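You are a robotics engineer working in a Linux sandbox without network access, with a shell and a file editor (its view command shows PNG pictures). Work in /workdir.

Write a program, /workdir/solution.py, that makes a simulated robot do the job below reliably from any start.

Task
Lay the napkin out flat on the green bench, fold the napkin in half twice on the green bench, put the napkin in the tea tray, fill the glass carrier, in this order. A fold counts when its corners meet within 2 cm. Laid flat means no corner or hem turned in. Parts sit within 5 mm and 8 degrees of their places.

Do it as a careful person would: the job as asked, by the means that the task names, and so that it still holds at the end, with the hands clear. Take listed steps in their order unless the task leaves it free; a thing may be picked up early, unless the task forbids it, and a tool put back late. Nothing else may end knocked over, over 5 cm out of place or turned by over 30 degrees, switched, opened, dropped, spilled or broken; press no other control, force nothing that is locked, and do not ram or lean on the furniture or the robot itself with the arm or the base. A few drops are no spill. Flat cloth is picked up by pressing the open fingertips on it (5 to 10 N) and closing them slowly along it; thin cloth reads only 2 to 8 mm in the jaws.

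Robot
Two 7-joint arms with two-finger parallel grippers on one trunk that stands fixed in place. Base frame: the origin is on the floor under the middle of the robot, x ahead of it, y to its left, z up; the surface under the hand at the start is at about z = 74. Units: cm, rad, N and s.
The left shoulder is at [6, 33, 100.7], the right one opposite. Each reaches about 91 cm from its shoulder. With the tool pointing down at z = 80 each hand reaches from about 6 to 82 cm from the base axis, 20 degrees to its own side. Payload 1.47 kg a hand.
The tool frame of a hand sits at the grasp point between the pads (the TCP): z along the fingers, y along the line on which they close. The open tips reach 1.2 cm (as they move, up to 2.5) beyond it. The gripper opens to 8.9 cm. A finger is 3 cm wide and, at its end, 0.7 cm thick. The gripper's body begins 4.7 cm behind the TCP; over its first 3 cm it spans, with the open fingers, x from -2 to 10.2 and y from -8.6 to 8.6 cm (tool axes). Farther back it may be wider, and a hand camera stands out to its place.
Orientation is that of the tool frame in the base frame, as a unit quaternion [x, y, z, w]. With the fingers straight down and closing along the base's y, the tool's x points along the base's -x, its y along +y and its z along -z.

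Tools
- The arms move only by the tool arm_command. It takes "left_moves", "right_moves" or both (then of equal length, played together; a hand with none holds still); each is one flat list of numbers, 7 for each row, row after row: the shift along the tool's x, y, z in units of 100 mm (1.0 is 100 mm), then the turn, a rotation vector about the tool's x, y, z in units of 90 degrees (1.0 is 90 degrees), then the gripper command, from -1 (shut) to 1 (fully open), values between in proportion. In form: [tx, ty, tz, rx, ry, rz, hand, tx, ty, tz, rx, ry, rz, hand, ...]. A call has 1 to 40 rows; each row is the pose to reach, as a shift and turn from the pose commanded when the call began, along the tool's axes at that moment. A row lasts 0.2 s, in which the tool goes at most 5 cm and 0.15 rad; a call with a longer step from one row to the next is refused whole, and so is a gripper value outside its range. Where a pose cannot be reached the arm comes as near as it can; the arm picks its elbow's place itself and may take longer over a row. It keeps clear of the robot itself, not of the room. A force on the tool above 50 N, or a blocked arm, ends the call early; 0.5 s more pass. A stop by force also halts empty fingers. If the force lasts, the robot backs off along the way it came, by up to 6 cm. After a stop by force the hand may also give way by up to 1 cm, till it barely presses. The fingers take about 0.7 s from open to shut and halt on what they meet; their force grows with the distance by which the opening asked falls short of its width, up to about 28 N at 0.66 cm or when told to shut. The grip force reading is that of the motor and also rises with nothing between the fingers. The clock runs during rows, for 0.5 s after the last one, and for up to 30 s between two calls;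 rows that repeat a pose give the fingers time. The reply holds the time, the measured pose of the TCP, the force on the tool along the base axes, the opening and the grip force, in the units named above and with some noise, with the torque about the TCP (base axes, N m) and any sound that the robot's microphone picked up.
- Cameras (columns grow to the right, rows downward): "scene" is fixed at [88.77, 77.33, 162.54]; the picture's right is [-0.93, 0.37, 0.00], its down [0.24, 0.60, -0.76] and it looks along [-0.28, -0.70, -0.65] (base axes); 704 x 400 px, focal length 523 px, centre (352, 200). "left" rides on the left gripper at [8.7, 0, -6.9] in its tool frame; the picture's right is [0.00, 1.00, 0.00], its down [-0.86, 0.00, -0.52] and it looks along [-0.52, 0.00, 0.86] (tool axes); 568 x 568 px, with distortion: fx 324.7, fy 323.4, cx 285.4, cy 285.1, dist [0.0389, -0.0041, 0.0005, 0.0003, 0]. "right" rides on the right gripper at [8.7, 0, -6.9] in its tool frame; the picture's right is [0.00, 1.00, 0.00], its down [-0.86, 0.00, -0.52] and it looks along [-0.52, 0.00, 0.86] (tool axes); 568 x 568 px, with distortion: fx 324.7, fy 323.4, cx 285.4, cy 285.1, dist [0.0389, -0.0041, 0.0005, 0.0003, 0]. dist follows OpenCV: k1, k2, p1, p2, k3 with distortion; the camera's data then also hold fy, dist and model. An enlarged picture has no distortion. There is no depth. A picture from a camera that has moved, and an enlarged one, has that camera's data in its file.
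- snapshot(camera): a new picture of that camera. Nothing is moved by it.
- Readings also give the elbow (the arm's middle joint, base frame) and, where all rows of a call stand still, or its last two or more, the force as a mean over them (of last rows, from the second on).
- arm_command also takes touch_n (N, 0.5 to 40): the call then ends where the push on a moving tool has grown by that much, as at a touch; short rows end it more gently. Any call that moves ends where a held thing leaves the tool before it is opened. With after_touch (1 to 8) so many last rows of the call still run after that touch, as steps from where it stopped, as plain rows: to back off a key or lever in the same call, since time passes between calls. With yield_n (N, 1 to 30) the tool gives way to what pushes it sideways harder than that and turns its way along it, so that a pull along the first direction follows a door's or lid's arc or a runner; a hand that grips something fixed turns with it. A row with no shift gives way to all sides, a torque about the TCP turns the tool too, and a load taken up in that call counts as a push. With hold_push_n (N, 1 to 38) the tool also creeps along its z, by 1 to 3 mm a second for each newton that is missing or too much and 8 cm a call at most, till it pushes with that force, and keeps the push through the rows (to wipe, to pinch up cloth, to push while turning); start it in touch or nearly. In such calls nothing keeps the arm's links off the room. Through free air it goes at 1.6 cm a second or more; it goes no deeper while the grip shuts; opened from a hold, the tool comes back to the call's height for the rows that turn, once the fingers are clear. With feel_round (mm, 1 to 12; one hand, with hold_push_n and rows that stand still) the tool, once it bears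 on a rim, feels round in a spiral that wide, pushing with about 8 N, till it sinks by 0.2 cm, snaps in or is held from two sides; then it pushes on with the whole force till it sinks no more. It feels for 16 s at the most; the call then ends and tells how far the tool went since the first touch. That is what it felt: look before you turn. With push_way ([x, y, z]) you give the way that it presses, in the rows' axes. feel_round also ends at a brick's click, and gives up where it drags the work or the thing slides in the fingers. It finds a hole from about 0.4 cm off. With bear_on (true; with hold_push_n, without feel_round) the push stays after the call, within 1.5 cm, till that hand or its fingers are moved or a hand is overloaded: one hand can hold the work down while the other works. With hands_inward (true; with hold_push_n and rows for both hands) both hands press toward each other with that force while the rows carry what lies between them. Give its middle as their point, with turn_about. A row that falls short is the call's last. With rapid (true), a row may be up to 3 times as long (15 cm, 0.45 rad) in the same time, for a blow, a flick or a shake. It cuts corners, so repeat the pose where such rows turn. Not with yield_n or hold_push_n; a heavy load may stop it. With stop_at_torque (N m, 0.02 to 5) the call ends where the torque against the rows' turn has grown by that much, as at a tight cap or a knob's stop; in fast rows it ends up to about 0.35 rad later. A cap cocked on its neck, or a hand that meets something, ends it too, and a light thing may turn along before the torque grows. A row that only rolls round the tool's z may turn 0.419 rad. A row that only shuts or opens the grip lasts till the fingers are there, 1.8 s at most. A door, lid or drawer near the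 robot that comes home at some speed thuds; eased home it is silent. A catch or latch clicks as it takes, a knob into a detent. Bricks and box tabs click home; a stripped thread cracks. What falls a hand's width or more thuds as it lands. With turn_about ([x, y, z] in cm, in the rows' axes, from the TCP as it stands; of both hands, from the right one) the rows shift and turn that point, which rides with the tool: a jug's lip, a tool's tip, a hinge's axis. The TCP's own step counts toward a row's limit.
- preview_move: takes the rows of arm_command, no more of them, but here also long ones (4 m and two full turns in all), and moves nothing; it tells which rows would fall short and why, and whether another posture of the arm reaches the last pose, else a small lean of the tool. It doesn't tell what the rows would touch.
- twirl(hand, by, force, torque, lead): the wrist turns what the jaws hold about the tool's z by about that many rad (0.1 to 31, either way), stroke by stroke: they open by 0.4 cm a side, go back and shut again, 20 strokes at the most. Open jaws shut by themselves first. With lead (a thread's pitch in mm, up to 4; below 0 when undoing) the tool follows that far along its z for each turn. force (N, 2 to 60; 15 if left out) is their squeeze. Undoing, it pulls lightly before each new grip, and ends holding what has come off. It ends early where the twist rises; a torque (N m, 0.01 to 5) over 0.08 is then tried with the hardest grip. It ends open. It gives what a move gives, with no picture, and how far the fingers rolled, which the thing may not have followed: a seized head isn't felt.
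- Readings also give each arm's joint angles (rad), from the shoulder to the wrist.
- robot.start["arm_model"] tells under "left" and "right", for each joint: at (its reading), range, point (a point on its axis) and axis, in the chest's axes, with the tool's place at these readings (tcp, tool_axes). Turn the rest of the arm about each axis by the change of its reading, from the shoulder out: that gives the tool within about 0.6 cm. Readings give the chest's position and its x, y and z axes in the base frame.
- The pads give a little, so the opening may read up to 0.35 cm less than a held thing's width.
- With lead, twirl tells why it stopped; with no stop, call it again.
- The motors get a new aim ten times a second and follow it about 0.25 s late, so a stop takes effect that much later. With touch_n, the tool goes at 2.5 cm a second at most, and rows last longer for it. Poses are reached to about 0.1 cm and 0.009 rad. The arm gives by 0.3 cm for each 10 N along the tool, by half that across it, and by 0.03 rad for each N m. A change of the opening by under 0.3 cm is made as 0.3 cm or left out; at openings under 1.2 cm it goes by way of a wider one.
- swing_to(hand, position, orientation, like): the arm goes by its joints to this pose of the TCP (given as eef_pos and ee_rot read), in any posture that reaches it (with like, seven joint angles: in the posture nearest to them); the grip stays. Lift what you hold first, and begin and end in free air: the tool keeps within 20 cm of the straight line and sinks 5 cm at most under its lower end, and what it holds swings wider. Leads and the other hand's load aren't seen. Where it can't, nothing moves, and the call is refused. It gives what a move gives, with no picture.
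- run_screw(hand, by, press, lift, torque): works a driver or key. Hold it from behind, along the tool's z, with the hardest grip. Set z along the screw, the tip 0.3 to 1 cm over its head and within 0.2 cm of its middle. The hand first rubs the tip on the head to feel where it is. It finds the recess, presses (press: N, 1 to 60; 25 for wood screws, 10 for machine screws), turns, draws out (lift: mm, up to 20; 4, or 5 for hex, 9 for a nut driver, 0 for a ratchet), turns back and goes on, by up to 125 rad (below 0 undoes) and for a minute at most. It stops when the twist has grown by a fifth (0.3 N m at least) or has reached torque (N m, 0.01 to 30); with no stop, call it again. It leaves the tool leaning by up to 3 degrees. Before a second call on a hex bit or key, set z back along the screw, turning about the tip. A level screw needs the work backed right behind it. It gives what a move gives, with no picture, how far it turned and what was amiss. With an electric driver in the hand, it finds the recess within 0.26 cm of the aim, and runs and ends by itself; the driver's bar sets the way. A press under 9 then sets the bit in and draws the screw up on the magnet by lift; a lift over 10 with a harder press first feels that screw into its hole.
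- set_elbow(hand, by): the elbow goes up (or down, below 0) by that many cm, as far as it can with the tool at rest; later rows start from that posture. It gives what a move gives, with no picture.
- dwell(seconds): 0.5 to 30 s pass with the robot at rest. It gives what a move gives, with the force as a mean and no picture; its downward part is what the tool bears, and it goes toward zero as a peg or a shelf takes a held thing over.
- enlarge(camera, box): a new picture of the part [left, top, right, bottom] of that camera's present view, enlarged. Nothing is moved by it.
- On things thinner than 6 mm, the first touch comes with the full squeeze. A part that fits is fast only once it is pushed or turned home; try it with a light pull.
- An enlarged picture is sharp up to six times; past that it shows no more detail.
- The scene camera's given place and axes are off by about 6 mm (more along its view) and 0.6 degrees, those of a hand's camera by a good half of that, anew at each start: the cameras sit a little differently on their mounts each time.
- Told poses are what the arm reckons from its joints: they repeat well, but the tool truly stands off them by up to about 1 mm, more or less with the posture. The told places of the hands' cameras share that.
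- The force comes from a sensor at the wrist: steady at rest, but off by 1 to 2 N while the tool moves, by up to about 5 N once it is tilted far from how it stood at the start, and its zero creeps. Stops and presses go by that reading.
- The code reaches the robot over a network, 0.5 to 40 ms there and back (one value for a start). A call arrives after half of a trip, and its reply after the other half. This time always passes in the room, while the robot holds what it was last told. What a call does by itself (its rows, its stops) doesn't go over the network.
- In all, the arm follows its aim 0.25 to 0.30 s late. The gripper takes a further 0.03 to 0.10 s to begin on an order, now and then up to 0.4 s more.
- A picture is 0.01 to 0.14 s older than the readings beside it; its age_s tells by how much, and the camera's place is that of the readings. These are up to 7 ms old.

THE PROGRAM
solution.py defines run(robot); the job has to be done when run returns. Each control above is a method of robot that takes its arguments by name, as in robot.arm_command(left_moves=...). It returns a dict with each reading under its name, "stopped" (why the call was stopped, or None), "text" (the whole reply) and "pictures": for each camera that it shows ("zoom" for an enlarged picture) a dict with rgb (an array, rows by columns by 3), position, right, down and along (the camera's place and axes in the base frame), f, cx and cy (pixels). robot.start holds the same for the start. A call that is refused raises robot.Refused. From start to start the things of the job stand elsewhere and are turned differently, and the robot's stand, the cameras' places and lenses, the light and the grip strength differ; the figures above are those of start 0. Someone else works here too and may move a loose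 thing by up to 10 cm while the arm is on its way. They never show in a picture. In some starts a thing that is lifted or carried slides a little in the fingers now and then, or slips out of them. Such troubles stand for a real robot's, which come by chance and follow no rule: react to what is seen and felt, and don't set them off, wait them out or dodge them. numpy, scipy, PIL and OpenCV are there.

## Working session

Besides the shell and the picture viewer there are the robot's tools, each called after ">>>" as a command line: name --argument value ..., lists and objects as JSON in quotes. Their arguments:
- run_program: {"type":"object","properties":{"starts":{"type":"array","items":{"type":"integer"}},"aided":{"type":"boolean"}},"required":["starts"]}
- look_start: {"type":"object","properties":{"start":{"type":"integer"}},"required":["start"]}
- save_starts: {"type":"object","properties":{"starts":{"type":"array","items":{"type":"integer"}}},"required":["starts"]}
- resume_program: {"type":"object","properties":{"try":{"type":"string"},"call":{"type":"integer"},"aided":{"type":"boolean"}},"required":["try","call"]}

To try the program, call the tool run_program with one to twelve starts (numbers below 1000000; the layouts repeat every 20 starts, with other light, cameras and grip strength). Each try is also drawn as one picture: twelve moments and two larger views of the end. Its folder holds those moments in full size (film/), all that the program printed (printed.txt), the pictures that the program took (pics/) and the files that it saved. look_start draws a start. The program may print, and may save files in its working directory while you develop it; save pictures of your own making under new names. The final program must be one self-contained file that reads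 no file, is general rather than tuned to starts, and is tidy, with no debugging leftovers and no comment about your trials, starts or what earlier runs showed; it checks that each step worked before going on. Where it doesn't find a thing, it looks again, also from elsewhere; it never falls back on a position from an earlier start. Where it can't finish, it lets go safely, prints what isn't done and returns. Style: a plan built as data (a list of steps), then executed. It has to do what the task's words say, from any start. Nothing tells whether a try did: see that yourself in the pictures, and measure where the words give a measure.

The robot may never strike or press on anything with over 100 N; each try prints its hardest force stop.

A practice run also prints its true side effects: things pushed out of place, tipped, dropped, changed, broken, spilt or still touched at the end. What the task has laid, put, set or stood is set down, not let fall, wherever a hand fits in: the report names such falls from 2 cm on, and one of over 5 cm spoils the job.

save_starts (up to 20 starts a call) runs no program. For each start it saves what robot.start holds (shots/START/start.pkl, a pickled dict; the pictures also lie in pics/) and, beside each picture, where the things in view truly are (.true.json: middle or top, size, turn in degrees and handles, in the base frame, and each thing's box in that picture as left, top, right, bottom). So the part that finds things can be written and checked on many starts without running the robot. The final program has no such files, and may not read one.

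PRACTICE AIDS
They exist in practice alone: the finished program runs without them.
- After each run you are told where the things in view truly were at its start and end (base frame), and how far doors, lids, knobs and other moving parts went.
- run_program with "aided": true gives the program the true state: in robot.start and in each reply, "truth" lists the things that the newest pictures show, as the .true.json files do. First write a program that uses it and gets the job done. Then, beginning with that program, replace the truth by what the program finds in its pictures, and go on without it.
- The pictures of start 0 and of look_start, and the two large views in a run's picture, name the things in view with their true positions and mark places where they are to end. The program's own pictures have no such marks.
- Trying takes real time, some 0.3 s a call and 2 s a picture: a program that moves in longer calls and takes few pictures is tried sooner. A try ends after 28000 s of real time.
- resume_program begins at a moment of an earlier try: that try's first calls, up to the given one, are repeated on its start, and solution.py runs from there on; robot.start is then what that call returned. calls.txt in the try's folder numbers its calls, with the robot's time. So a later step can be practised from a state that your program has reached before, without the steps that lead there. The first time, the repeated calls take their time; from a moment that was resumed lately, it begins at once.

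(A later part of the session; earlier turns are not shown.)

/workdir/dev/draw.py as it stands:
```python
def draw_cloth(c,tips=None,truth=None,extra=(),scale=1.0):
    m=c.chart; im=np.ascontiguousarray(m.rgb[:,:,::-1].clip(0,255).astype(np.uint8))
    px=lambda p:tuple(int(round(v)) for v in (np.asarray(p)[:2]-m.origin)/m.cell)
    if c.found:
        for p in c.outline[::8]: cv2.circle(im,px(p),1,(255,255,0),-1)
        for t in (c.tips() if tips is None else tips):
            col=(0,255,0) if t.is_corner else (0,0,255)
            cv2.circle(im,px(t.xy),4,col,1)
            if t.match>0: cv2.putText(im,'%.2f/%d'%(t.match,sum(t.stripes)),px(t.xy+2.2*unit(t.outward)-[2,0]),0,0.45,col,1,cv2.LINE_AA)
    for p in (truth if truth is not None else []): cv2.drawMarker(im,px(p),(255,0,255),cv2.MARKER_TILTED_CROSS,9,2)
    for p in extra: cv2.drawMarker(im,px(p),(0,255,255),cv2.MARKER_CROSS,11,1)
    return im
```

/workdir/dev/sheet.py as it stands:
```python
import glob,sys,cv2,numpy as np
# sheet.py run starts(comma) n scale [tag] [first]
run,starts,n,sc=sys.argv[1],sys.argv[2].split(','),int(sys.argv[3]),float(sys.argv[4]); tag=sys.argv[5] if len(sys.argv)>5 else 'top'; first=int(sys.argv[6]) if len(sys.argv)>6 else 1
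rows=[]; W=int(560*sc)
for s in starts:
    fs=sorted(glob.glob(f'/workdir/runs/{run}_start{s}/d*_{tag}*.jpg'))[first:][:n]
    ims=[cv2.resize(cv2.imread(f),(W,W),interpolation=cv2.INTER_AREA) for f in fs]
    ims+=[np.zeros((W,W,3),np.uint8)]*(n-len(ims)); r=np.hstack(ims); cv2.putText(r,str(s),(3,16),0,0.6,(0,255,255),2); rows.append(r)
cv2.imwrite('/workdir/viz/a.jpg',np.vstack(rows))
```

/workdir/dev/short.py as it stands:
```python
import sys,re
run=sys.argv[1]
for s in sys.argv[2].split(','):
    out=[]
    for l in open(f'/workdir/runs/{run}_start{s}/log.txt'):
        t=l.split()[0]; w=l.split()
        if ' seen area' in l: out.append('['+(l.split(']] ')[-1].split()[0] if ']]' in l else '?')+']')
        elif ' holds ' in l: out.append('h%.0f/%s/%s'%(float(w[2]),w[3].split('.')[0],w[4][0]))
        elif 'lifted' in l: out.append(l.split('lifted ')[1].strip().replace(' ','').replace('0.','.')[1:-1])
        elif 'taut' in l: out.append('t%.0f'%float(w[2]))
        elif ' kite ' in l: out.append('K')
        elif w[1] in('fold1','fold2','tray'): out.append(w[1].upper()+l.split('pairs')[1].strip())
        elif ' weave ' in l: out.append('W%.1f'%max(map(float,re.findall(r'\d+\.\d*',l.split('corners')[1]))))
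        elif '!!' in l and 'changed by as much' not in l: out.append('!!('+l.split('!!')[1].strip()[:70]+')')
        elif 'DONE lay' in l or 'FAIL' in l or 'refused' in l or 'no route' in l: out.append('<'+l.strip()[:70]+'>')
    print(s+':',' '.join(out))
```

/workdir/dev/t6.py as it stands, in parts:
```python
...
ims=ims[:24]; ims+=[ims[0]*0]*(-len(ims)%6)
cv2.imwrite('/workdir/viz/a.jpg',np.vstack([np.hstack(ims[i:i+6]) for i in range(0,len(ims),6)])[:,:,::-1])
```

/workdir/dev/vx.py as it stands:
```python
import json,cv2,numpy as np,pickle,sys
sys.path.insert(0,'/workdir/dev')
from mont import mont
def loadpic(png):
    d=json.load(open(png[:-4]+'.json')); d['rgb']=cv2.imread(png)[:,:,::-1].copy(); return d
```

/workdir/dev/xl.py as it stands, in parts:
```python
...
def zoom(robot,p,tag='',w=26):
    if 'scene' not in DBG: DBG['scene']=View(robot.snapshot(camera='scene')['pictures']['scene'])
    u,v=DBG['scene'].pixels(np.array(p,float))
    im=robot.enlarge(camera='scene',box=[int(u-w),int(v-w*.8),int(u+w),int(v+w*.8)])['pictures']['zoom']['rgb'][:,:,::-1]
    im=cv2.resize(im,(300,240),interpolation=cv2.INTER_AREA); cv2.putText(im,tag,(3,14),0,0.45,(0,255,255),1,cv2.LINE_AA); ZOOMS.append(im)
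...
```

```bash
cd /workdir && python3 dev/short.py 026 40,41,42,43,44,45,46,47,48,49,50,51; grep -h -B6 -A1 " fold1 " runs/026_start*/log.txt | cut -c1-260 | grep -v "seen area" | head -70
```

```text
40: <16 FAIL lay_flat things were moved while they were looked at>
41: [0.17] h31/None/a .21 K [0.57] h6/186/h .12 t31 K <91 FAIL lay_flat something on the bench has been moved> [0.41] h10/8/h .21,.33 t19 [0.75] h3/188/h .24,.24 t24 [0.91] h8/188/h .24,.24 t23 [0.97] W3.5 h2/8/h .27,.24 t23 [0.9] h3/8/h .24,.24 t23 [0.91] h3/188/h .27,.21 t25 [0.96] W1.8 h3/8/h .21,.24 t24 [0.92] h3/188/h .24,.24 t22 [0.8] h6/8/h .24,.24 t18 [0.79] h4/188/h .36,.24 [0.77] h6/188/h .69,.24 [0.76] <410 FAIL lay_flat the napkin did not come to lie flat>
42: [0.17] h30/None/a .24 K [0.48] h8/188/h .24 t27 [0.97] [0.97] W0.6 <78 DONE lay_flat> .24,.2 <113 FAIL fold_once something on the bench has been moved> <148 FAIL fold_once the napkin does not lie smooth> [0.49] h9/184/h .4,.28 t29 [0.5] h8/184/h .88,1.08 t32 [0.65] h9/4/h .2,.28 t18 [0.76] h4/184/h .24,.24 t25 [0.97] W0.5 <270 DONE lay_flat> .24,.24 [0.51] [0.51] FOLD1[1.26 1.56 34.35] .32 [0.26] FOLD2[1.53 1.86 3.13] .36 [0.26] TRAY[1.14 1.45 2.61]
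43: [0.17] h31/None/a .23 K [0.3] h24/180/a K <52 FAIL lay_flat something on the bench has been moved> [0.36] h25/180/a .19,.27 t41 [0.42] h8/0/h .3 t27 [0.45] h27/180/a .27,.23 t39 [0.32] h26/180/a .34 t38 [0.41] h23/0/a .34 t24 [0.38] h25/0/a .49 t21 [0.4] h25/0/a [0.42] h8/180/h .72,.23 t32 [0.46] h28/0/a .3,.57 t23 [0.44] h24/0/a .19 t22 [0.44] h4/0/h .23 t22 [0.48] h29/180/a .23,.42 t21 [0.56] h9/0/h .23 t29 [0.94] W2.7 <423 FAIL lay_flat the napkin did not come to lie flat>
44: [0.17] h31/None/a .24 K [0.43] h25/180/a K [0.43] h23/180/a .24 t27 [0.67] h6/0/h .19 t25 [0.97] W1.5 h2/180/h .24,.24 t25 [0.97] W1.5 h3/0/h .24,.19 t23 [0.9] h4/180/h .19,.19 t22 [0.87] h5/180/h .19,.19 t22 [0.86] h8/180/h .16,.19 t22 [0.83] h8/0/h .19,.24 t20 [0.84] h4/180/h .32,.24 t20 [0.83] h5/180/h .24,.32 t22 [0.8] h9/0/h .24,.24 t29 [0.8] h9/180/h .19,.19 t23 [0.87] <407 FAIL lay_flat the napkin did not come to lie flat>
45: [0.17] h31/None/a .2 K [0.49] h24/180/a K [0.5] h23/180/a .88 t30 [0.62] h5/0/h .2 t25 [0.97] W0.6 <114 DONE lay_flat> .2,.2 [0.5] <151 FAIL fold_once something on the bench has been moved> <187 FAIL fold_once the napkin does not lie smooth> [0.5] h3/180/h .32,.32 t23 [0.49] h22/180/a .36,.28 t25 [0.48] h3/180/h .28 t25 [0.5] h5/180/h .24,.36 t25 [0.51] h3/0/h 1.04,.92 t24 [0.96] W3.3 h1/180/h .2,.24 t23 [0.92] h3/0/h .28,.2 t20 [0.92] h2/180/h .2,.2 t25 [0.96] W3.4 <417 FAIL lay_flat the napkin did not come to lie flat>
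46: [0.17] h31/None/a .23 K [0.4] h26/180/a K [0.41] h26/180/a .33 t28 [0.62] h13/0/h [0.63] h7/0/h .29,.2 t17 [0.8] h5/180/h .33,.29 t18 [0.83] h6/0/h .96,.2 t19 [0.74] h5/180/h <228 no route 0.95 1.0> [0.74] h9/0/h .56,.23 t28 [0.69] h27/180/a .23,.23 t33 <302 FAIL lay_flat something on the bench has been moved> [0.63] [0.63] h24/180/a .23,.36 t32 [0.55] h24/180/a .33 t30 [0.58] <422 FAIL lay_flat the napkin did not come to lie flat>
47: [0.17] h30/None/a .19 K [0.53] h28/180/a K [0.41] h33/0/a .29 t23 [0.58] h7/180/h <104 no route -2.31 1.0> [0.58] h10/180/h <107 no route -1.91 1.0> [0.58] h14/180/h <108 no route -1.89 1.0> [0.58] h16/180/h <110 no route -1.94 1.0> [0.58] h19/180/h <113 no route -1.89 1.0> [0.58] h22/0/a .19 t37 [0.48] h7/180/h .19 t28 [0.72] h8/0/h .19,.19 t23 [0.86] h5/0/h .19,.26 t20 [0.94] h9/0/h .19,.26 t23 [0.96] h7/0/h .19,.26 t25 [0.97] h6/180/h .19,.26 t27 [0.98] W0.6 <329 DONE lay_flat> .26,.19 [0.51] [0.51] FOLD1[1.24 1.49 34.3] .48 [0.26] FOLD2[1.29 1.48 5.06] .77 [0.26] TRAY[1.36 1.93 5.11]
48: [0.17] h31/None/a .2 K [0.37] h28/0/a K [0.43] h7/0/h .24 t25 [0.95] h4/0/h .97,.28 t24 [0.98] W1.0 <132 DONE lay_flat> .2,.2 [0.51] [0.51] FOLD1[1.57 1.62 33.93] .32 [0.26] FOLD2[0.66 2.76 3.37] .84 [0.26] TRAY[0.14 1.9 3.65] [0.26] h15/180/h !!(stopped in row 7 (left hand): the held thing left the tool; the comman) .32,.97 t18 [0.28] h26/0/a .2,.28 t32 [0.29] h23/0/a .32 t31 [0.29] h23/0/a .32 t36 [0.41] h7/180/h .2 t28 [0.93] h3/0/h .99,.2 t24 [0.94] <415 FAIL lay_flat the napkin did not come to lie flat>
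49: [0.17] h31/None/a .18 K [0.46] h6/180/h .18 t28 [0.99] W0.6 <64 DONE lay_flat> .18,.22 [0.51] [0.51] FOLD1[0.22 0.47 34.3] .3 [0.26] FOLD2[0.36 1.43 3.41] .37 [0.26] TRAY[0.33 1.46 3.12] [0.26] h30/None/a .37 K [0.17] K [0.18] [0.18] h47/None/a .37 K [0.37] h26/180/a K [0.33] h27/180/a .18 t29 [0.38] h24/180/a .3 t32 [0.35] h24/180/a .89 t33 [0.37] h24/180/a [0.38] h26/0/a 1.0,.3 t25 [0.5] h4/0/h .3 t25 [0.61] h5/180/h .22,.18 t23 [0.89] h2/180/h .22,.18 t23 [0.88] <426 FAIL lay_flat the napkin did not come to lie flat>
50: [0.17] h31/None/a .24 K [0.35] h23/180/a K [0.45] h23/180/a .24 t42 [0.46] h7/0/h .24 t29 [0.96] W0.8 <111 DONE lay_flat> .24,.24 [0.5] [0.5] FOLD1[1.52 2.86 35.01] .24 [0.25] FOLD2[0.66 1.81 3.09] .32 [0.25] TRAY[0.42 1.3 2.] [0.25] h31/None/a .68 K [0.34] h13/0/h .2 t31 [0.51] h7/180/h .24,.2 t23 [0.96] W0.4 <287 DONE lay_flat> .24,.28 [0.5] FOLD1[0.66 0.71 33.65] .32 [0.26] FOLD2[0.81 1.77 4.22] .92 [0.26] TRAY[1.59 1.85 3.96]
51: [0.17] h30/None/a .24 K [0.41] h25/178/a K [0.38] h23/178/a .24 t29 [0.61] h23/-2/a .24 t42 [0.44] h4/178/h .32 t24 [0.45] h25/178/a .95,.32 t22 [0.57] h24/178/a 1.09 t35 [0.49] h7/178/h .27 t29 [0.5] h25/-2/a .32,.24 t24 [0.86] h10/178/h [0.88] h7/-2/h .92,.2 t22 [0.93] h28/178/a .2,.24 t32 [0.76] h16/178/h [0.79] h6/178/h .41,.24 t24 [0.74] <419 FAIL lay_flat the napkin did not come to lie flat> <530 FAIL the hand did not get over the carrier>
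278 weaves [((10.0, 10.0), np.int64(100), [48.83, -16.36]), ((10.0, 10.0), np.int64(100), [48.95, -15.88])]
284 MOVED tea tray [43.6, -48.8, 75.1] 0 call 168
293 lifted [0.24, 0.24]
297 hung run 30 way 184 call 170 [[71.1, -31.7, 80.3], [65.4, 1.5, 77.9], [68.4, 2.5, 78.4], [70.8, -30.3, 79.8]] 0.16 95.1 pairs [1.52 3.2 34.36]
311 fold1 call 179 [[50.9, -32.5, 76.4], [50.8, 0.6, 74.1], [50.8, 1.8, 74.5], [51.6, -31.8, 75.2]] 0.51 76.7 pairs [1.26 1.56 34.35]
311 frame [44.16 -15.79] 182.14 [17.32 34.2] area 0.51 mid [[43.6, -15.6, 74.3]]
--
329 DONE lay_flat
335 weaves [((10.0, 10.0), np.int64(100), [46.24, -26.91]), ((10.0, 10.0), np.int64(100), [46.46, -26.21])]
349 lifted [0.26, 0.19]
353 hung run 30 way 180 call 182 [[68.6, -45.6, 77.6], [67.1, -44.0, 78.2], [68.1, -11.5, 78.4], [70.3, -13.3, 79.1]] 0.11 94.9 pairs [2.27 2.93 34.11]
368 fold1 call 191 [[52.1, -46.0, 74.1], [51.1, -44.9, 74.1], [52.0, -11.7, 74.4], [52.0, -12.9, 74.7]] 0.51 75.4 pairs [1.24 1.49 34.3]
368 frame [43.99 -28.12] 179.53 [16.68 32.96] area 0.49 mid [[44.0, -28.1, 74.2]]
--
132 DONE lay_flat
138 weaves [((10.0, 10.0), np.int64(100), [50.26, -18.25]), ((10.0, 10.0), np.int64(100), [50.18, -18.17])]
152 lifted [0.2, 0.2]
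156 hung run 30 way 180 call 80 [[66.3, -37.1, 77.9], [67.3, -35.7, 77.8], [66.5, -2.8, 78.8], [66.9, -4.0, 77.9]] 0.13 94.6 pairs [1.55 1.72 34.31]
176 fold1 call 89 [[51.0, -36.8, 75.5], [51.7, -36.4, 74.1], [51.1, -2.9, 74.2], [51.8, -4.3, 74.1]] 0.51 76.8 pairs [1.57 1.62 33.93]
176 frame [43.87 -19.82] 181.08 [16.89 33.64] area 0.49 mid [[43.6, -19.9, 74.2]]
--
64 DONE lay_flat
69 weaves [((10.0, 10.0), np.int64(100), [48.35, -25.89]), ((10.0, 10.0), np.int64(100), [48.24, -25.89])]
84 lifted [0.18, 0.22]
88 hung run 30 way 180 call 55 [[65.1, -7.3, 77.9], [66.6, -39.7, 77.6], [68.7, -38.9, 77.9], [66.1, -7.7, 78.7]] 0.13 94.7 pairs [1.34 2.27 32.44]
102 fold1 call 64 [[51.5, -5.7, 74.1], [52.0, -40.0, 74.1], [52.1, -39.8, 74.1], [51.3, -6.0, 74.4]] 0.51 75.4 pairs [0.22 0.47 34.3]
102 frame [44.3 -23.59] 180.91 [17.63 32.72] area 0.50 mid [[44.2, -23.4, 74.2]]
--
111 DONE lay_flat
117 weaves [((10.0, 10.0), np.int64(100), [50.11, -14.93]), ((10.0, 10.0), np.int64(100), [50.51, -14.61])]
130 lifted [0.24, 0.24]
133 hung run 30 way 180 call 75 [[69.8, 2.9, 78.3], [69.9, -29.5, 79.3], [70.3, -31.6, 78.2], [69.4, 1.5, 78.5]] 0.13 94.4 pairs [1.47 2.4 34.5]
147 fold1 call 84 [[51.2, 3.5, 74.3], [50.5, -29.1, 74.5], [52.0, -31.5, 74.1], [51.4, 2.0, 74.2]] 0.5 75.5 pairs [1.52 2.86 35.01]
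147 frame [44.08 -14.53] 180.39 [17.34 33.47] area 0.50 mid [[44.1, -14.3, 74.2]]
--
287 weave 100 area 0.99 corners [0.17 0.05 0.23 0.24] hems [0.21 0.38 0.35 0.35]
287 DONE lay_flat
293 weaves [((10.0, 10.0), np.int64(100), [49.85, -13.99]), ((10.0, 10.0), np.int64(100), [49.45, -14.3])]
312 lifted [0.24, 0.28]
315 hung run 30 way 180 call 170 [[67.8, -31.4, 78.1], [65.5, 0.5, 78.0], [67.0, 0.0, 77.7], [68.7, -32.3, 80.0]] 0.1 94.4 pairs [1.61 2.29 33.02]
326 fold1 call 177 [[50.9, -32.9, 74.1], [52.0, 0.6, 74.1], [52.3, 0.3, 74.6], [50.2, -33.0, 74.1]] 0.5 76.3 pairs [0.66 0.71 33.65]
326 frame [44.33 -15.49] 180.0 [17.29 32.91] area 0.50 mid [[43.8, -15.8, 74.3]]
```

```bash
cd /workdir && ls runs | head -20; for r in runs/006* runs/007*; do echo $r; ls $r $r/pics | tr '\n' ' '; head -c 2500 $r/printed.txt; done; grep -n "def pinch" -A14 dev/xlib.py | cut -c1-220; python3 -c "
import json,glob
f=glob.glob('shots/0/**/*.true.json',recursive=True)[0]
d=json.load(open(f)); print([t for t in (d if isinstance(d,list) else d.get('things',d)) if t['name']=='napkin'])"
```

```text
002_start0
003_start0
004_start1
004_start13
004_start2
004_start3
004_start4
004_start7
005_start13
006_start13
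007_start13
008_start13
009_start21
009_start26
009_start28
009_start29
009_start31
009_start32
009_start34
009_start36
runs/006_start13
runs/006_start13: calls.txt film film.png log.txt pics printed.txt solution.py  runs/006_start13/pics: 014_zoom.json 014_zoom.png 026_scene.json 026_scene.png 027_left.json 027_left.png 028_right.json 028_right.png 030_scene.json 030_scene.png 034_right.json 034_right.png 035_zoom.json 035_zoom.png runs/007_start13
runs/007_start13: calls.txt film film.png log.txt pics printed.txt solution.py  runs/007_start13/pics: 029_scene.json 029_scene.png 030_left.json 030_left.png 031_right.json 031_right.png 033_scene.json 033_scene.png 036_right.json 036_right.png 037_zoom.json 037_zoom.png 92:    def pinch(s,hs,deep=0.15,n=6,rise=0.15):
93-        q={h:s.st(h) for h in hs}
94-        s.path([{**{h:[N,N,s.zt(q[h])+0.6] for h in hs}},{**{h:[N,N,s.zt(q[h])-deep] for h in hs},'n':2}]); s.log('pressed')
95-        s.path([{**{h:[N,N,s.pos(h)[2]+rise,N,N,N,0.] for h in hs},'n':n}])
96-    def zat(s,c,pic,P,half):
97-        u,v=project(pic,P); H,W=pic['rgb'].shape[:2]; u=np.clip(u,half,W-half); v=np.clip(v,half,H-half)
98-        return s.zoom(c,[u-half,v-half,u+half,v+half])
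99-    def top(s,c,h='right',yaw=180,zoom=True,H=45):
100-        s.go(h,*s.view(h,[c[0],c[1],Z0+H],yaw),rapid=True); p=s.snap(h); s.log('top')
101-        if zoom: s.zoom(h,[104,20,464,380])
102-N=None
[{'name': 'napkin', 'centre': [52.0, -20.0, 76.1], 'corners': [[42.8, -17.8, 75.0], [42.5, -25.2, 74.6], [60.3, -23.7, 74.8], [58.7, -15.9, 78.0]], 'top_z': 81.2, 'own_corners': [[53.4, -18.5, 74.1], [42.5, -25.2, 74.6], [46.4, -17.5, 75.2], [53.2, -22.6, 78.9]], 'lies_open': 0.17, 'box': [308, 173, 379, 211]}]
```

```bash
cd /workdir && cat > dev/pick.py <<'E'
import glob,sys,re,cv2,numpy as np
# pick.py run starts lo hi cols scale : 'top' pictures whose lies_open is in a range
run,starts,lo,hi,cols,sc=sys.argv[1],sys.argv[2].split(','),float(sys.argv[3]),float(sys.argv[4]),int(sys.argv[5]),float(sys.argv[6]); ims=[]
for s in starts:
    fs=sorted(glob.glob(f'/workdir/runs/{run}_start{s}/d*_top.jpg'),key=lambda f:int(f.split('/d')[-1].split('_')[0]))
    vals=[float(l.split(']] ')[-1].split()[0]) for l in open(f'/workdir/runs/{run}_start{s}/log.txt') if ' seen area' in l]
    k=0
    for f,v in zip(fs,vals):
        if lo<=v<=hi and k<int(sys.argv[7]):
            im=cv2.imread(f)[70:-70,70:-70]; im=cv2.resize(im,None,fx=sc,fy=sc,interpolation=cv2.INTER_AREA); cv2.putText(im,f'{s} {v}',(3,16),0,0.55,(0,255,255),2); ims.append(im); k+=1
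while len(ims)%cols: ims.append(ims[0]*0)
cv2.imwrite('/workdir/viz/a.jpg',np.vstack([np.hstack(ims[i:i+cols]) for i in range(0,len(ims),cols)])); print(len(ims))
E
python3 dev/pick.py 026 41,43,44,45,47,48,51 0.9 0.975 4 0.95 2
```

```text
12
```

View /workdir/viz/a.jpg

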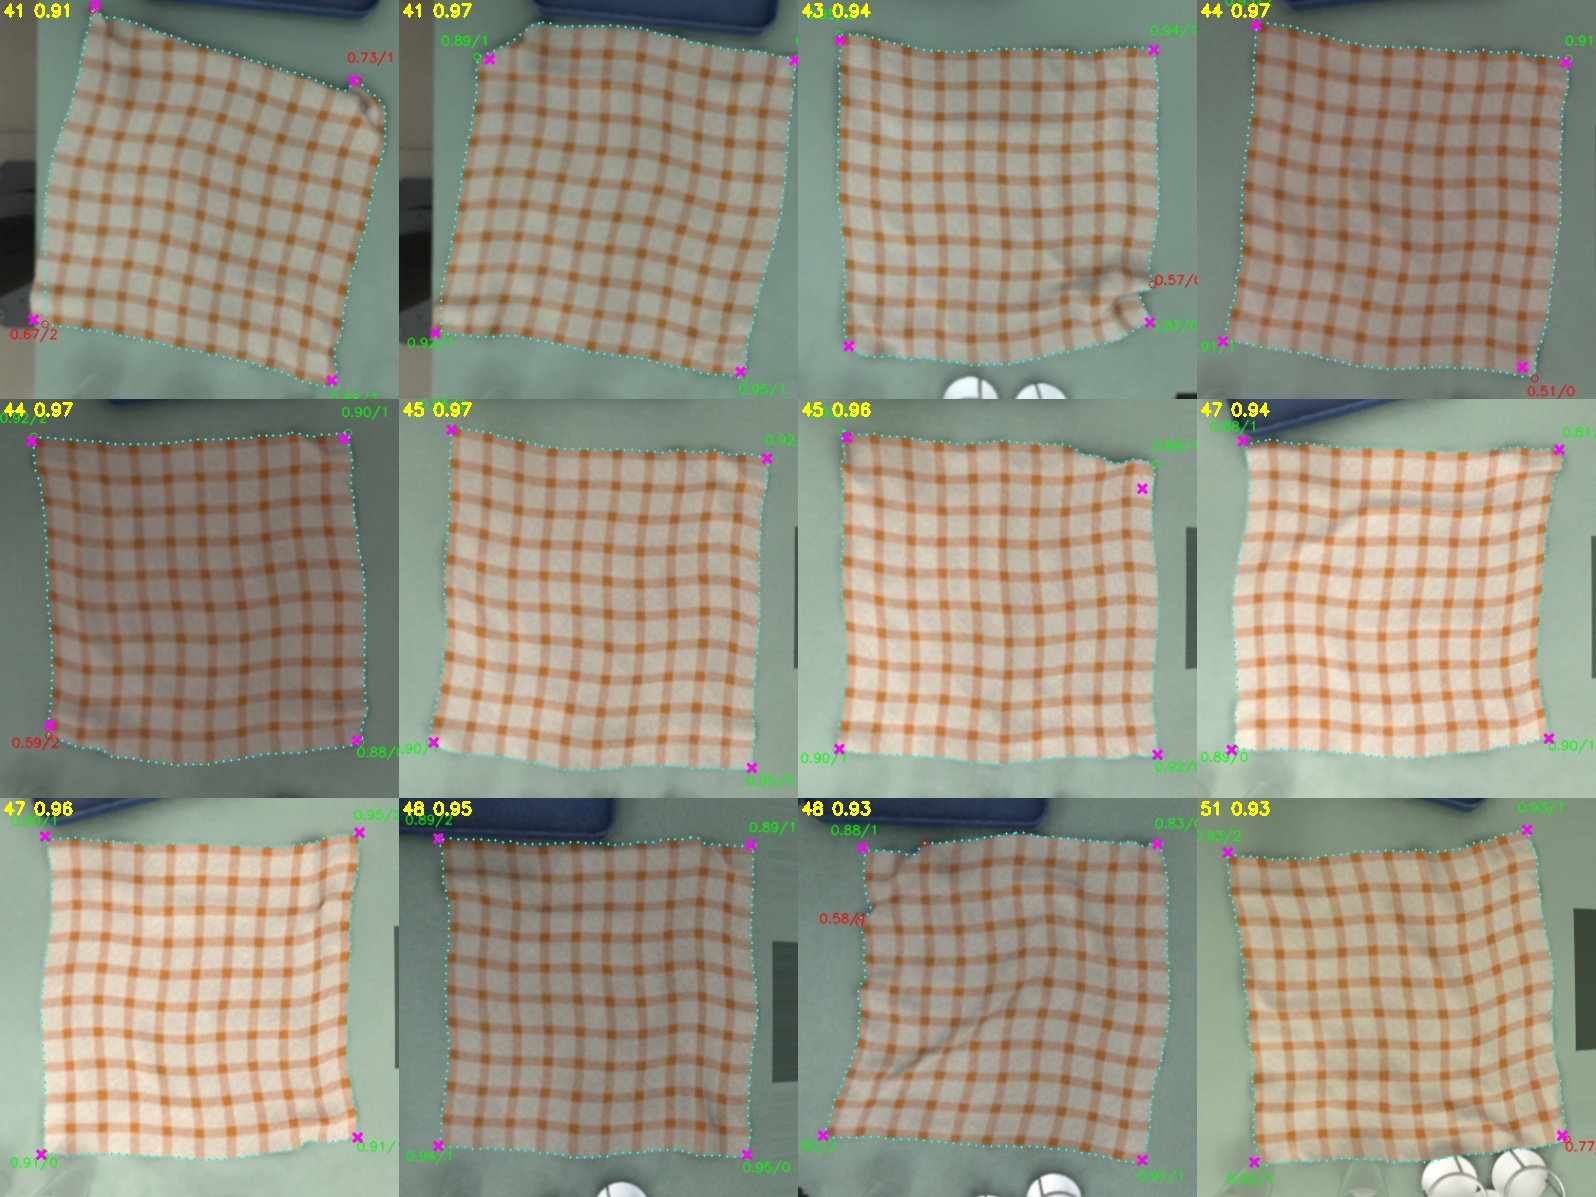

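```bash
cd /workdir && python3 dev/sheet.py 026 43,51,46 8 0.44 top 1 && cp viz/a.jpg viz/b.jpg && python3 dev/sheet.py 026 43,51,44 8 0.44 top 9 && python3 -c "
import cv2,numpy as np
a=cv2.imread('viz/a.jpg');b=cv2.imread('viz/b.jpg');h=a.shape[0]//3
cv2.imwrite('viz/a.jpg',np.vstack([b[:h],a[:h],b[h:2*h],b[2*h:]]))"
```

```text
(no output)
```

View /workdir/viz/a.jpg

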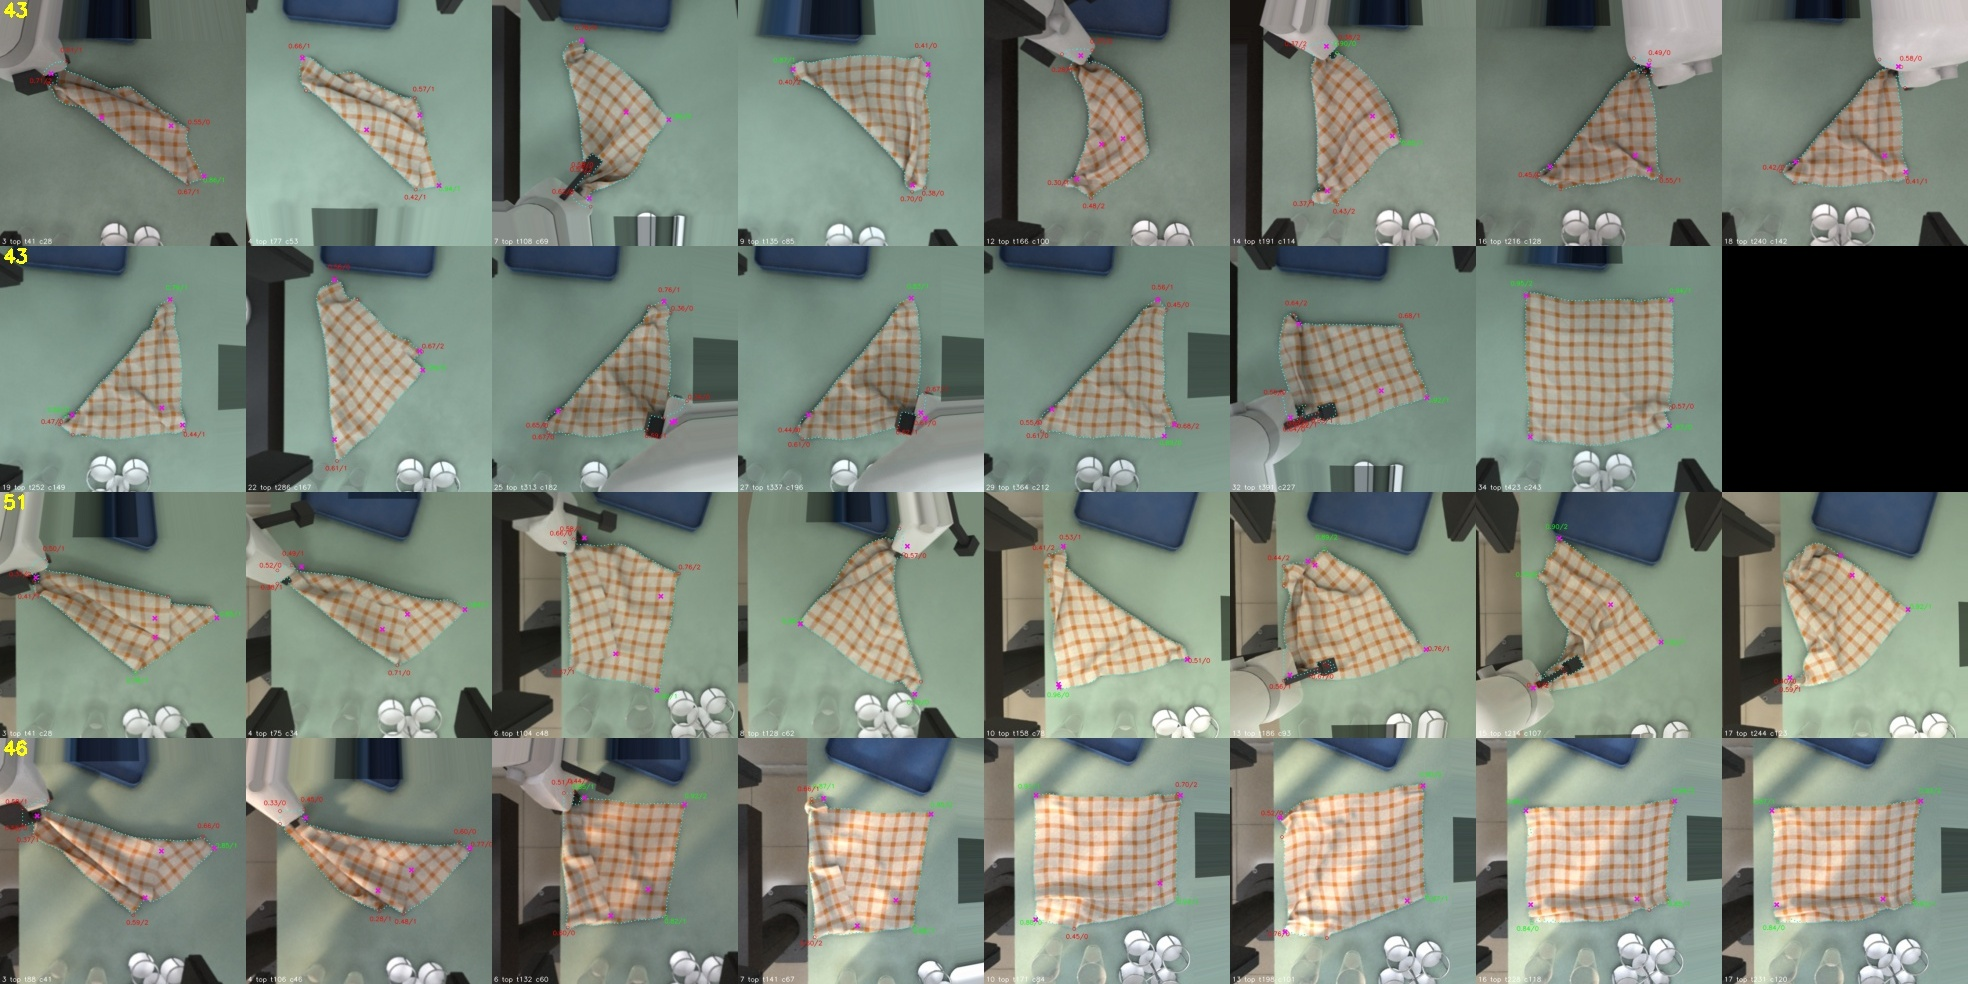

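```bash
cd /workdir && cut -c1-200 runs/008_start13/log.txt | head -30; ls runs/008_start13/pics/*zoom.png; python3 -c "
import cv2,glob,numpy as np
fs=sorted(glob.glob('runs/008_start13/pics/*zoom.png'))[:9]
ims=[cv2.resize(cv2.imread(f),(400,400)) for f in fs]
while len(ims)%3: ims.append(ims[0]*0)
cv2.imwrite('viz/a.jpg',np.vstack([np.hstack(ims[i:i+3]) for i in range(0,len(ims),3)]))"
```

```text
[start] t=51.8 real=0  | l [ 40.1  20.  105.   89.9  10.1   0.2] F[0.3, 0.3, -0.3] w2.49 | r [ 51.4 -13.1 110.1 179.7  15.1  -0.4] F[0.2, -0.3, -0.4] w8.87
     napkin [[35.6, 2.9, 74.1], [35.7, -29.3, 74.1], [66.1, -32.4, 74.5], [69.1, 0.8, 74.1]] 0.96 75.6 {}
variant 3.5 0.5 6
[pressed] t=56.6 real=8  | l [ 66.  -16.6  82.  269.6  -0.2 -40. ] F[0.4, -0.6, -0.1] w2.49 | r [ 65.9 -30.6  76.6  90.2   0.2  -0.3] F[0.2, 0.2, 4.1] w3.51
     napkin [[35.6, 2.9, 74.1], [35.7, -29.3, 74.1], [66.1, -32.4, 74.5], [69.1, 0.8, 74.1]] 0.96 75.6 {}
[pinched] t=64.0 real=28  | r [ 65.9 -30.6  76.6  90.2   0.4  -0.2] F[0.8, 0.6, 2.9] w0.64
     napkin [[35.9, 2.3, 74.1], [35.1, -30.2, 74.1], [65.6, -32.1, 75.1], [69.5, 0.2, 74.1]] 0.94 75.6 {}
[lift] t=65.4 real=33  | r [ 65.8 -30.6  80.3  90.2   0.2  -0.3] F[0.1, 0.1, -0.4] w0.2
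     napkin [[36.2, 1.7, 74.1], [35.9, -31.0, 74.1], [65.8, -31.9, 79.2], [69.9, -0.4, 74.1]] 0.93 79.2 {}
[rel] t=67.0 real=38  | r [ 65.8 -30.7  81.9  90.2   0.2  -0.3] F[0.3, -0.3, -0.4] w2.0
     napkin [[36.2, 1.7, 74.1], [35.9, -31.0, 74.1], [68.6, -32.6, 74.9], [69.8, 0.2, 74.1]] 0.97 75.4 {}
variant 3.0 1.5 1
[pressed] t=69.8 real=44  | l [ 65.9  -7.   82.  270.1   0.2 -40. ] F[0.1, 0.0, 0.0] w2.49 | r [ 65.9 -20.9  76.6  89.8   0.3  -0. ] F[-0.8, 0.3, 4.5] w3.04
     napkin [[36.2, 1.7, 74.1], [35.9, -31.0, 74.1], [68.6, -32.6, 74.8], [69.8, 0.3, 74.1]] 0.97 75.4 {}
[pinched] t=71.1 real=48  | r [ 65.9 -20.9  76.6  89.9   0.4   0.2] F[0.6, 0.1, 2.6] w0.2
     napkin [[37.0, 1.1, 74.1], [37.6, -31.4, 74.1], [70.6, -30.9, 74.8], [70.8, -0.8, 74.1]] 0.91 75.4 {}
[lift] t=72.0 real=52  | r [ 65.9 -21.   80.3  89.8   0.1   0.1] F[0.0, -0.2, -0.1] w0.2
     napkin [[37.5, 1.0, 74.1], [38.1, -31.6, 74.1], [71.0, -30.4, 75.7], [71.2, -1.5, 74.1]] 0.89 78.9 {}
[rel] t=73.6 real=56  | r [ 65.9 -21.   82.   89.8   0.1   0.2] F[0.0, 0.4, -0.4] w2.0
     napkin [[37.5, 1.0, 74.1], [38.0, -31.6, 74.1], [70.9, -31.3, 74.2], [71.1, -1.0, 74.1]] 0.92 75.5 {}
variant 2.0 0.8 1
[pressed] t=76.2 real=62  | l [ 66.    2.   81.9 270.2  -0.1 -39.8] F[0.1, 0.0, -0.2] w2.49 | r [ 68.5 -12.   76.6  89.9   0.1  -0.1] F[-0.8, 0.4, 3.9] w2.0
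     napkin [[37.5, 1.0, 74.1], [38.0, -31.6, 74.1], [70.9, -31.3, 74.2], [71.1, -0.9, 74.1]] 0.92 75.5 {}
[pinched] t=77.0 real=64  | r [ 68.5 -12.   76.6  89.9   0.2  -0.5] F[0.2, 0.7, 0.6] w0.03
     napkin [[37.5, 1.1, 74.1], [38.0, -31.6, 74.1], [70.9, -31.4, 74.2], [71.1, -1.1, 74.1]] 0.92 75.5 {}
[lift] t=78.6 real=67  | r [ 68.5 -12.1  80.3  89.9  -0.1  -0.1] F[0.2, 0.4, -0.2] w0.03
     napkin [[37.5, 1.1, 74.1], [38.0, -31.6, 74.1], [70.8, -31.4, 74.2], [71.0, -0.8, 74.1]] 0.93 75.4 {}
[rel] t=81.4 real=74  | r [ 68.5 -12.   82.2  89.9  -0.   -0.2] F[0.5, 0.5, -0.3] w2.03
     napkin [[37.5, 1.1, 74.1], [38.0, -31.6, 74.1], [70.8, -31.4, 74.2], [71.0, -0.8, 74.1]] 0.93 75.4 {}
runs/008_start13/pics/040_zoom.png
runs/008_start13/pics/047_zoom.png
runs/008_start13/pics/049_zoom.png
runs/008_start13/pics/051_zoom.png
runs/008_start13/pics/057_zoom.png
runs/008_start13/pics/059_zoom.png
runs/008_start13/pics/061_zoom.png
runs/008_start13/pics/067_zoom.png
runs/008_start13/pics/069_zoom.png
runs/008_start13/pics/072_zoom.png
```

View /workdir/viz/a.jpg

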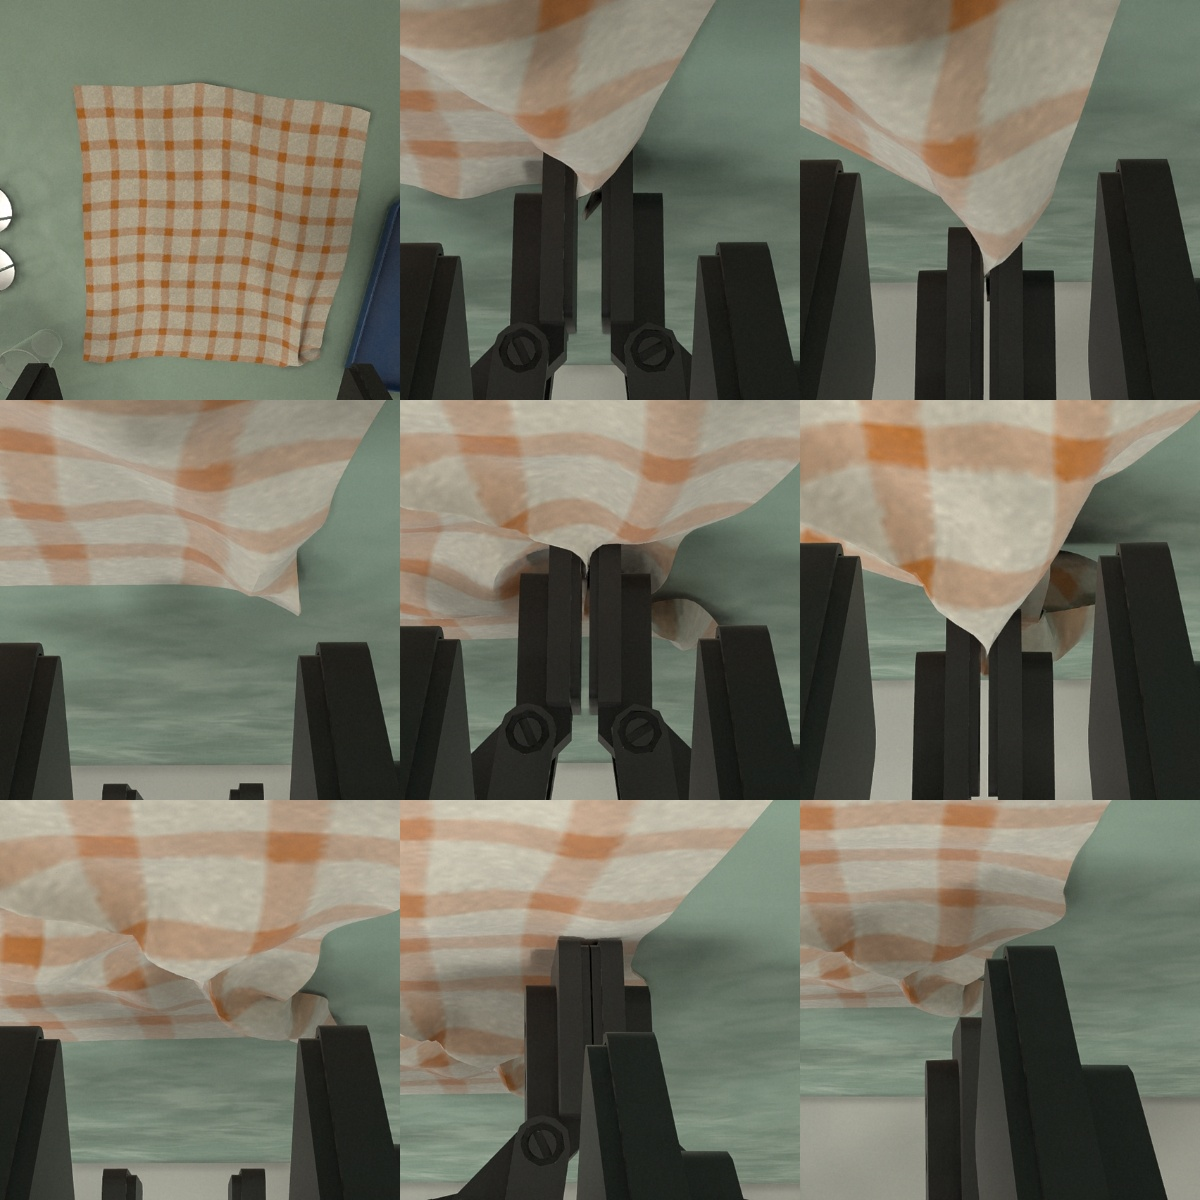

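```bash
cd /workdir && grep -H " check " runs/026_start*/log.txt | cut -c1-200; cat dev/load.py; cat dev/mock.py | cut -c1-240; cat dev/t3.py | cut -c1-240; ls runs/026_start41/pics | head -40 | tr '\n' ' '
```

```text
runs/026_start41/log.txt:91 check [-3.51 -3.78 -4.69 -4.62 50.32] None [53.6 -45.15 5.28] [None, [53.5, -45.5, 75.1]]
runs/026_start41/log.txt:171 check [-4.48 -4.24 0.09 0.95] [53.67 -45.51 5.56] [53.7 -45.59 5.99] [None]
runs/026_start41/log.txt:199 check [-4.54 -4.32 0.85] None [53.7 -45.59 5.99] [None]
runs/026_start41/log.txt:286 check [-4.56 -4.36 0.13 0.83] [53.59 -45.64 5.5] [53.7 -45.59 5.99] [None]
runs/026_start41/log.txt:319 check [-4.55 -4.37 0.14 0.81] [53.58 -45.65 5.4] [53.7 -45.59 5.99] [None]
runs/026_start41/log.txt:347 check [-4.55 -4.34 0.11 0.83] [53.6 -45.63 5.49] [53.7 -45.59 5.99] [None]
runs/026_start41/log.txt:375 check [-4.34 -4.53 0.12 0.84] [53.59 -45.65 5.46] [53.7 -45.59 5.99] [None]
runs/026_start42/log.txt:113 check [1.91] [44.16 -48.18 25.51] [45.17 -46.55 22.61] [None, [44.0, -48.2, 75.1]]
runs/026_start42/log.txt:370 check [0.98] [43.68 -48.97 26.55] [44.1 -48.08 25.38] [None, [43.6, -48.8, 75.1]]
runs/026_start43/log.txt:52 check [-3.65 -3.64 -5.73 46.75] None [42.18 -53.91 5.7] [None, [42.1, -53.7, 75.1]]
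runs/026_start45/log.txt:151 check [-5.6 5.9] None [47.38 -49.99 1.12] [None]
runs/026_start46/log.txt:302 check [6.91 0.08] [49.61 -63.29 21.31] [49.54 -63.34 21.45] [None, [49.8, -63.3, 75.1]]
runs/026_start51/log.txt:104 check [-2.94 -3.69 -5.25 -5.74 -4.3 0.85 0.31] [53.09 -49.74 17.71] [52.53 -49.11 16.85] [None, [52.5, -49.2, 75.1]]
import sys,glob,time; sys.path.insert(0,'/workdir/dev')
from vx import *
for f in sorted(glob.glob('/workdir/parts/p[1-4]*.py'))+['/workdir/dev/draw.py']: exec(compile(open(f).read(),f,'exec'))
np.set_printoptions(precision=2,suppress=True,linewidth=200)
exec(open('/workdir/solution.py').read())
import pickle,sys,json,glob,copy
sys.path.insert(0,'/workdir/dev'); from vx import loadpic
os.chdir('/workdir/viz')
QUIET=[False]
_tr=trace
def trace(*a):
    if not QUIET[0]: print(*a)
def save(im,tag): pass
def trace_move(arms,goal):
    for h,p in goal.items():
        if not within_reach(h,p): print('      (out of model reach)',h,p.numbers)
    g=gap_between({h:arms.pose(h) for h in HANDS})
    if g<2: print('      (gap)',g,[arms.pose(h).numbers for h in HANDS])
class Mock:
    class Refused(Exception): pass
    def __init__(s,n=4):
        s.start=pickle.load(open(f'/workdir/shots/{n}/start.pkl','rb')); s.r={k:v for k,v in s.start.items() if k!='pictures'}; s.r['text']=''; s.r['stopped']=None; s.pic=None; s.t=0; s.thick=0.2
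    def set(s,h,place,axes):
        s.r=copy.deepcopy(s.r); s.r[h+'_eef_pos']=list(place); s.r[h+'_ee_rot']=list(Rotation.from_matrix(axes).as_quat())
        lean=axes[:2,2]/np.sinc(np.arccos(np.clip(-axes[2,2],-1,1))/np.pi)*180/np.pi
        yaw=-heading((Pose(0,0,0,0,*lean).axes.T@axes)[:2,0]); sg=1 if h=='left' else -1
        s.r[h+'_joint angles']=[0,0,0,2,0,1,sg*np.radians(wrap(yaw-bearing(h,np.array(place[:2]))-180))]
    def arm_command(s,**kw):
        for h in HANDS:
            if h+'_moves' in kw:
                rows=np.reshape(kw[h+'_moves'],(-1,7)); row=rows[3 if 'touch_n' in kw and len(rows)>3 else -1]; ax=Rotation.from_quat(s.r[h+'_ee_rot']).as_matrix()
                d=np.diff(np.vstack([np.zeros(7),rows]),axis=0); lim=3 if kw.get('rapid') else 1
                if norm(d[:,:3]).max()>0.5*lim or norm(d[:,3:6]).max()*np.pi/2>0.15*lim: print('      (too long a row)',norm(d[:,:3]).max(),norm(d[:,3:6]).max()*np.pi/2)
                s.set(h,np.array(s.r[h+'_eef_pos'])+10*ax@row[:3],ax@Rotation.from_rotvec(row[3:6]*np.pi/2).as_matrix())
                s.r[h+'_gripper_width']=max((row[6]+1)/2*OPEN,s.thick); n=len(rows)
        s.t+=0.2*n+0.5; s.r['time_s']=s.t
        return s.r
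    def swing_to(s,hand,position,orientation,like): s.set(hand,position,Rotation.from_quat(orientation).as_matrix()); return s.r
    def dwell(s,seconds): return s.r
    def snapshot(s,camera): return {'pictures':{camera:s.pic}}
def setup(n):
    r=Mock(n); arms=Arms(r); b=Bench(arms); T=json.load(open(glob.glob(f'/workdir/shots/{n}/pics/*scene.true.json')[0]))['things']
    for t in T:
        if t['name']=='tea tray' and 'centre' in t: b.tray=np.array([*t['centre'][:2],wrap(t['yaw'],90)])
        if t['name']=='glass carrier': b.carrier=np.array([*t['centre'][:2],wrap(t['yaw'],90)])
        if t['name']=='chai glass': b.glasses.append(np.array(t['centre'][:2]))
        if t['name']=='napkin': b.napkin=np.array(t['centre'][:2]); b.front=b.napkin[0]-21.7
    return r,arms,b
exec(open('/workdir/dev/mock.py').read())
def dump_state(s,c): pass
def trace_truth(*a): pass
k=0
for run,n in (('021',9),('021',6),('020',7),('021',11),('020',2)):
  for f in sorted(glob.glob(f'/workdir/runs/{run}_start{n}/pics/*right.png'))[1:]:
    p=loadpic(f)
    if p['position'][2]<115: continue
    r,arms,b=setup(n); r.pic=p; s=Spreader(arms,b); s.centre,s.turn=b.free_spot(); k+=1
    c=Cloth(Map(View(p),s.centre,28,BENCH+.2)); t=_time.time()
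    if not c.found: continue
    print('==',run,n,f[-14:],s.centre,s.turn,'area %.2f'%(c.area/NAPKIN**2),b.shows_change(View(p))); t=_time.time(); ch=s.choose(c); t1=_time.time()-t
    QUIET[0]=True
    if ch: s.take_and_lay(ch)
    QUIET[0]=False; print('   %.1f s  %.1f s sim %.0f'%(t1,_time.time()-t,r.t),list(s.held))
    if s.held: s.choose(c); QUIET[0]=True; s.lay_by_one(); QUIET[0]=False
000_left.json 000_left.png 000_right.json 000_right.png 000_scene.json 000_scene.png 002_left.json 002_left.png 004_left.json 004_left.png 010_left.json 010_left.png 012_right.json 012_right.png 015_right.json 015_right.png 018_right.json 018_right.png 021_left.json 021_left.png 025_left.json 025_left.png 028_left.json 028_left.png 031_right.json 031_right.png 033_right.json 033_right.png 043_left.json 043_left.png 047_left.json 047_left.png 063_left.json 063_left.png 068_left.json 068_left.png 070_left.json 070_left.png 074_left.json 074_left.png 
```

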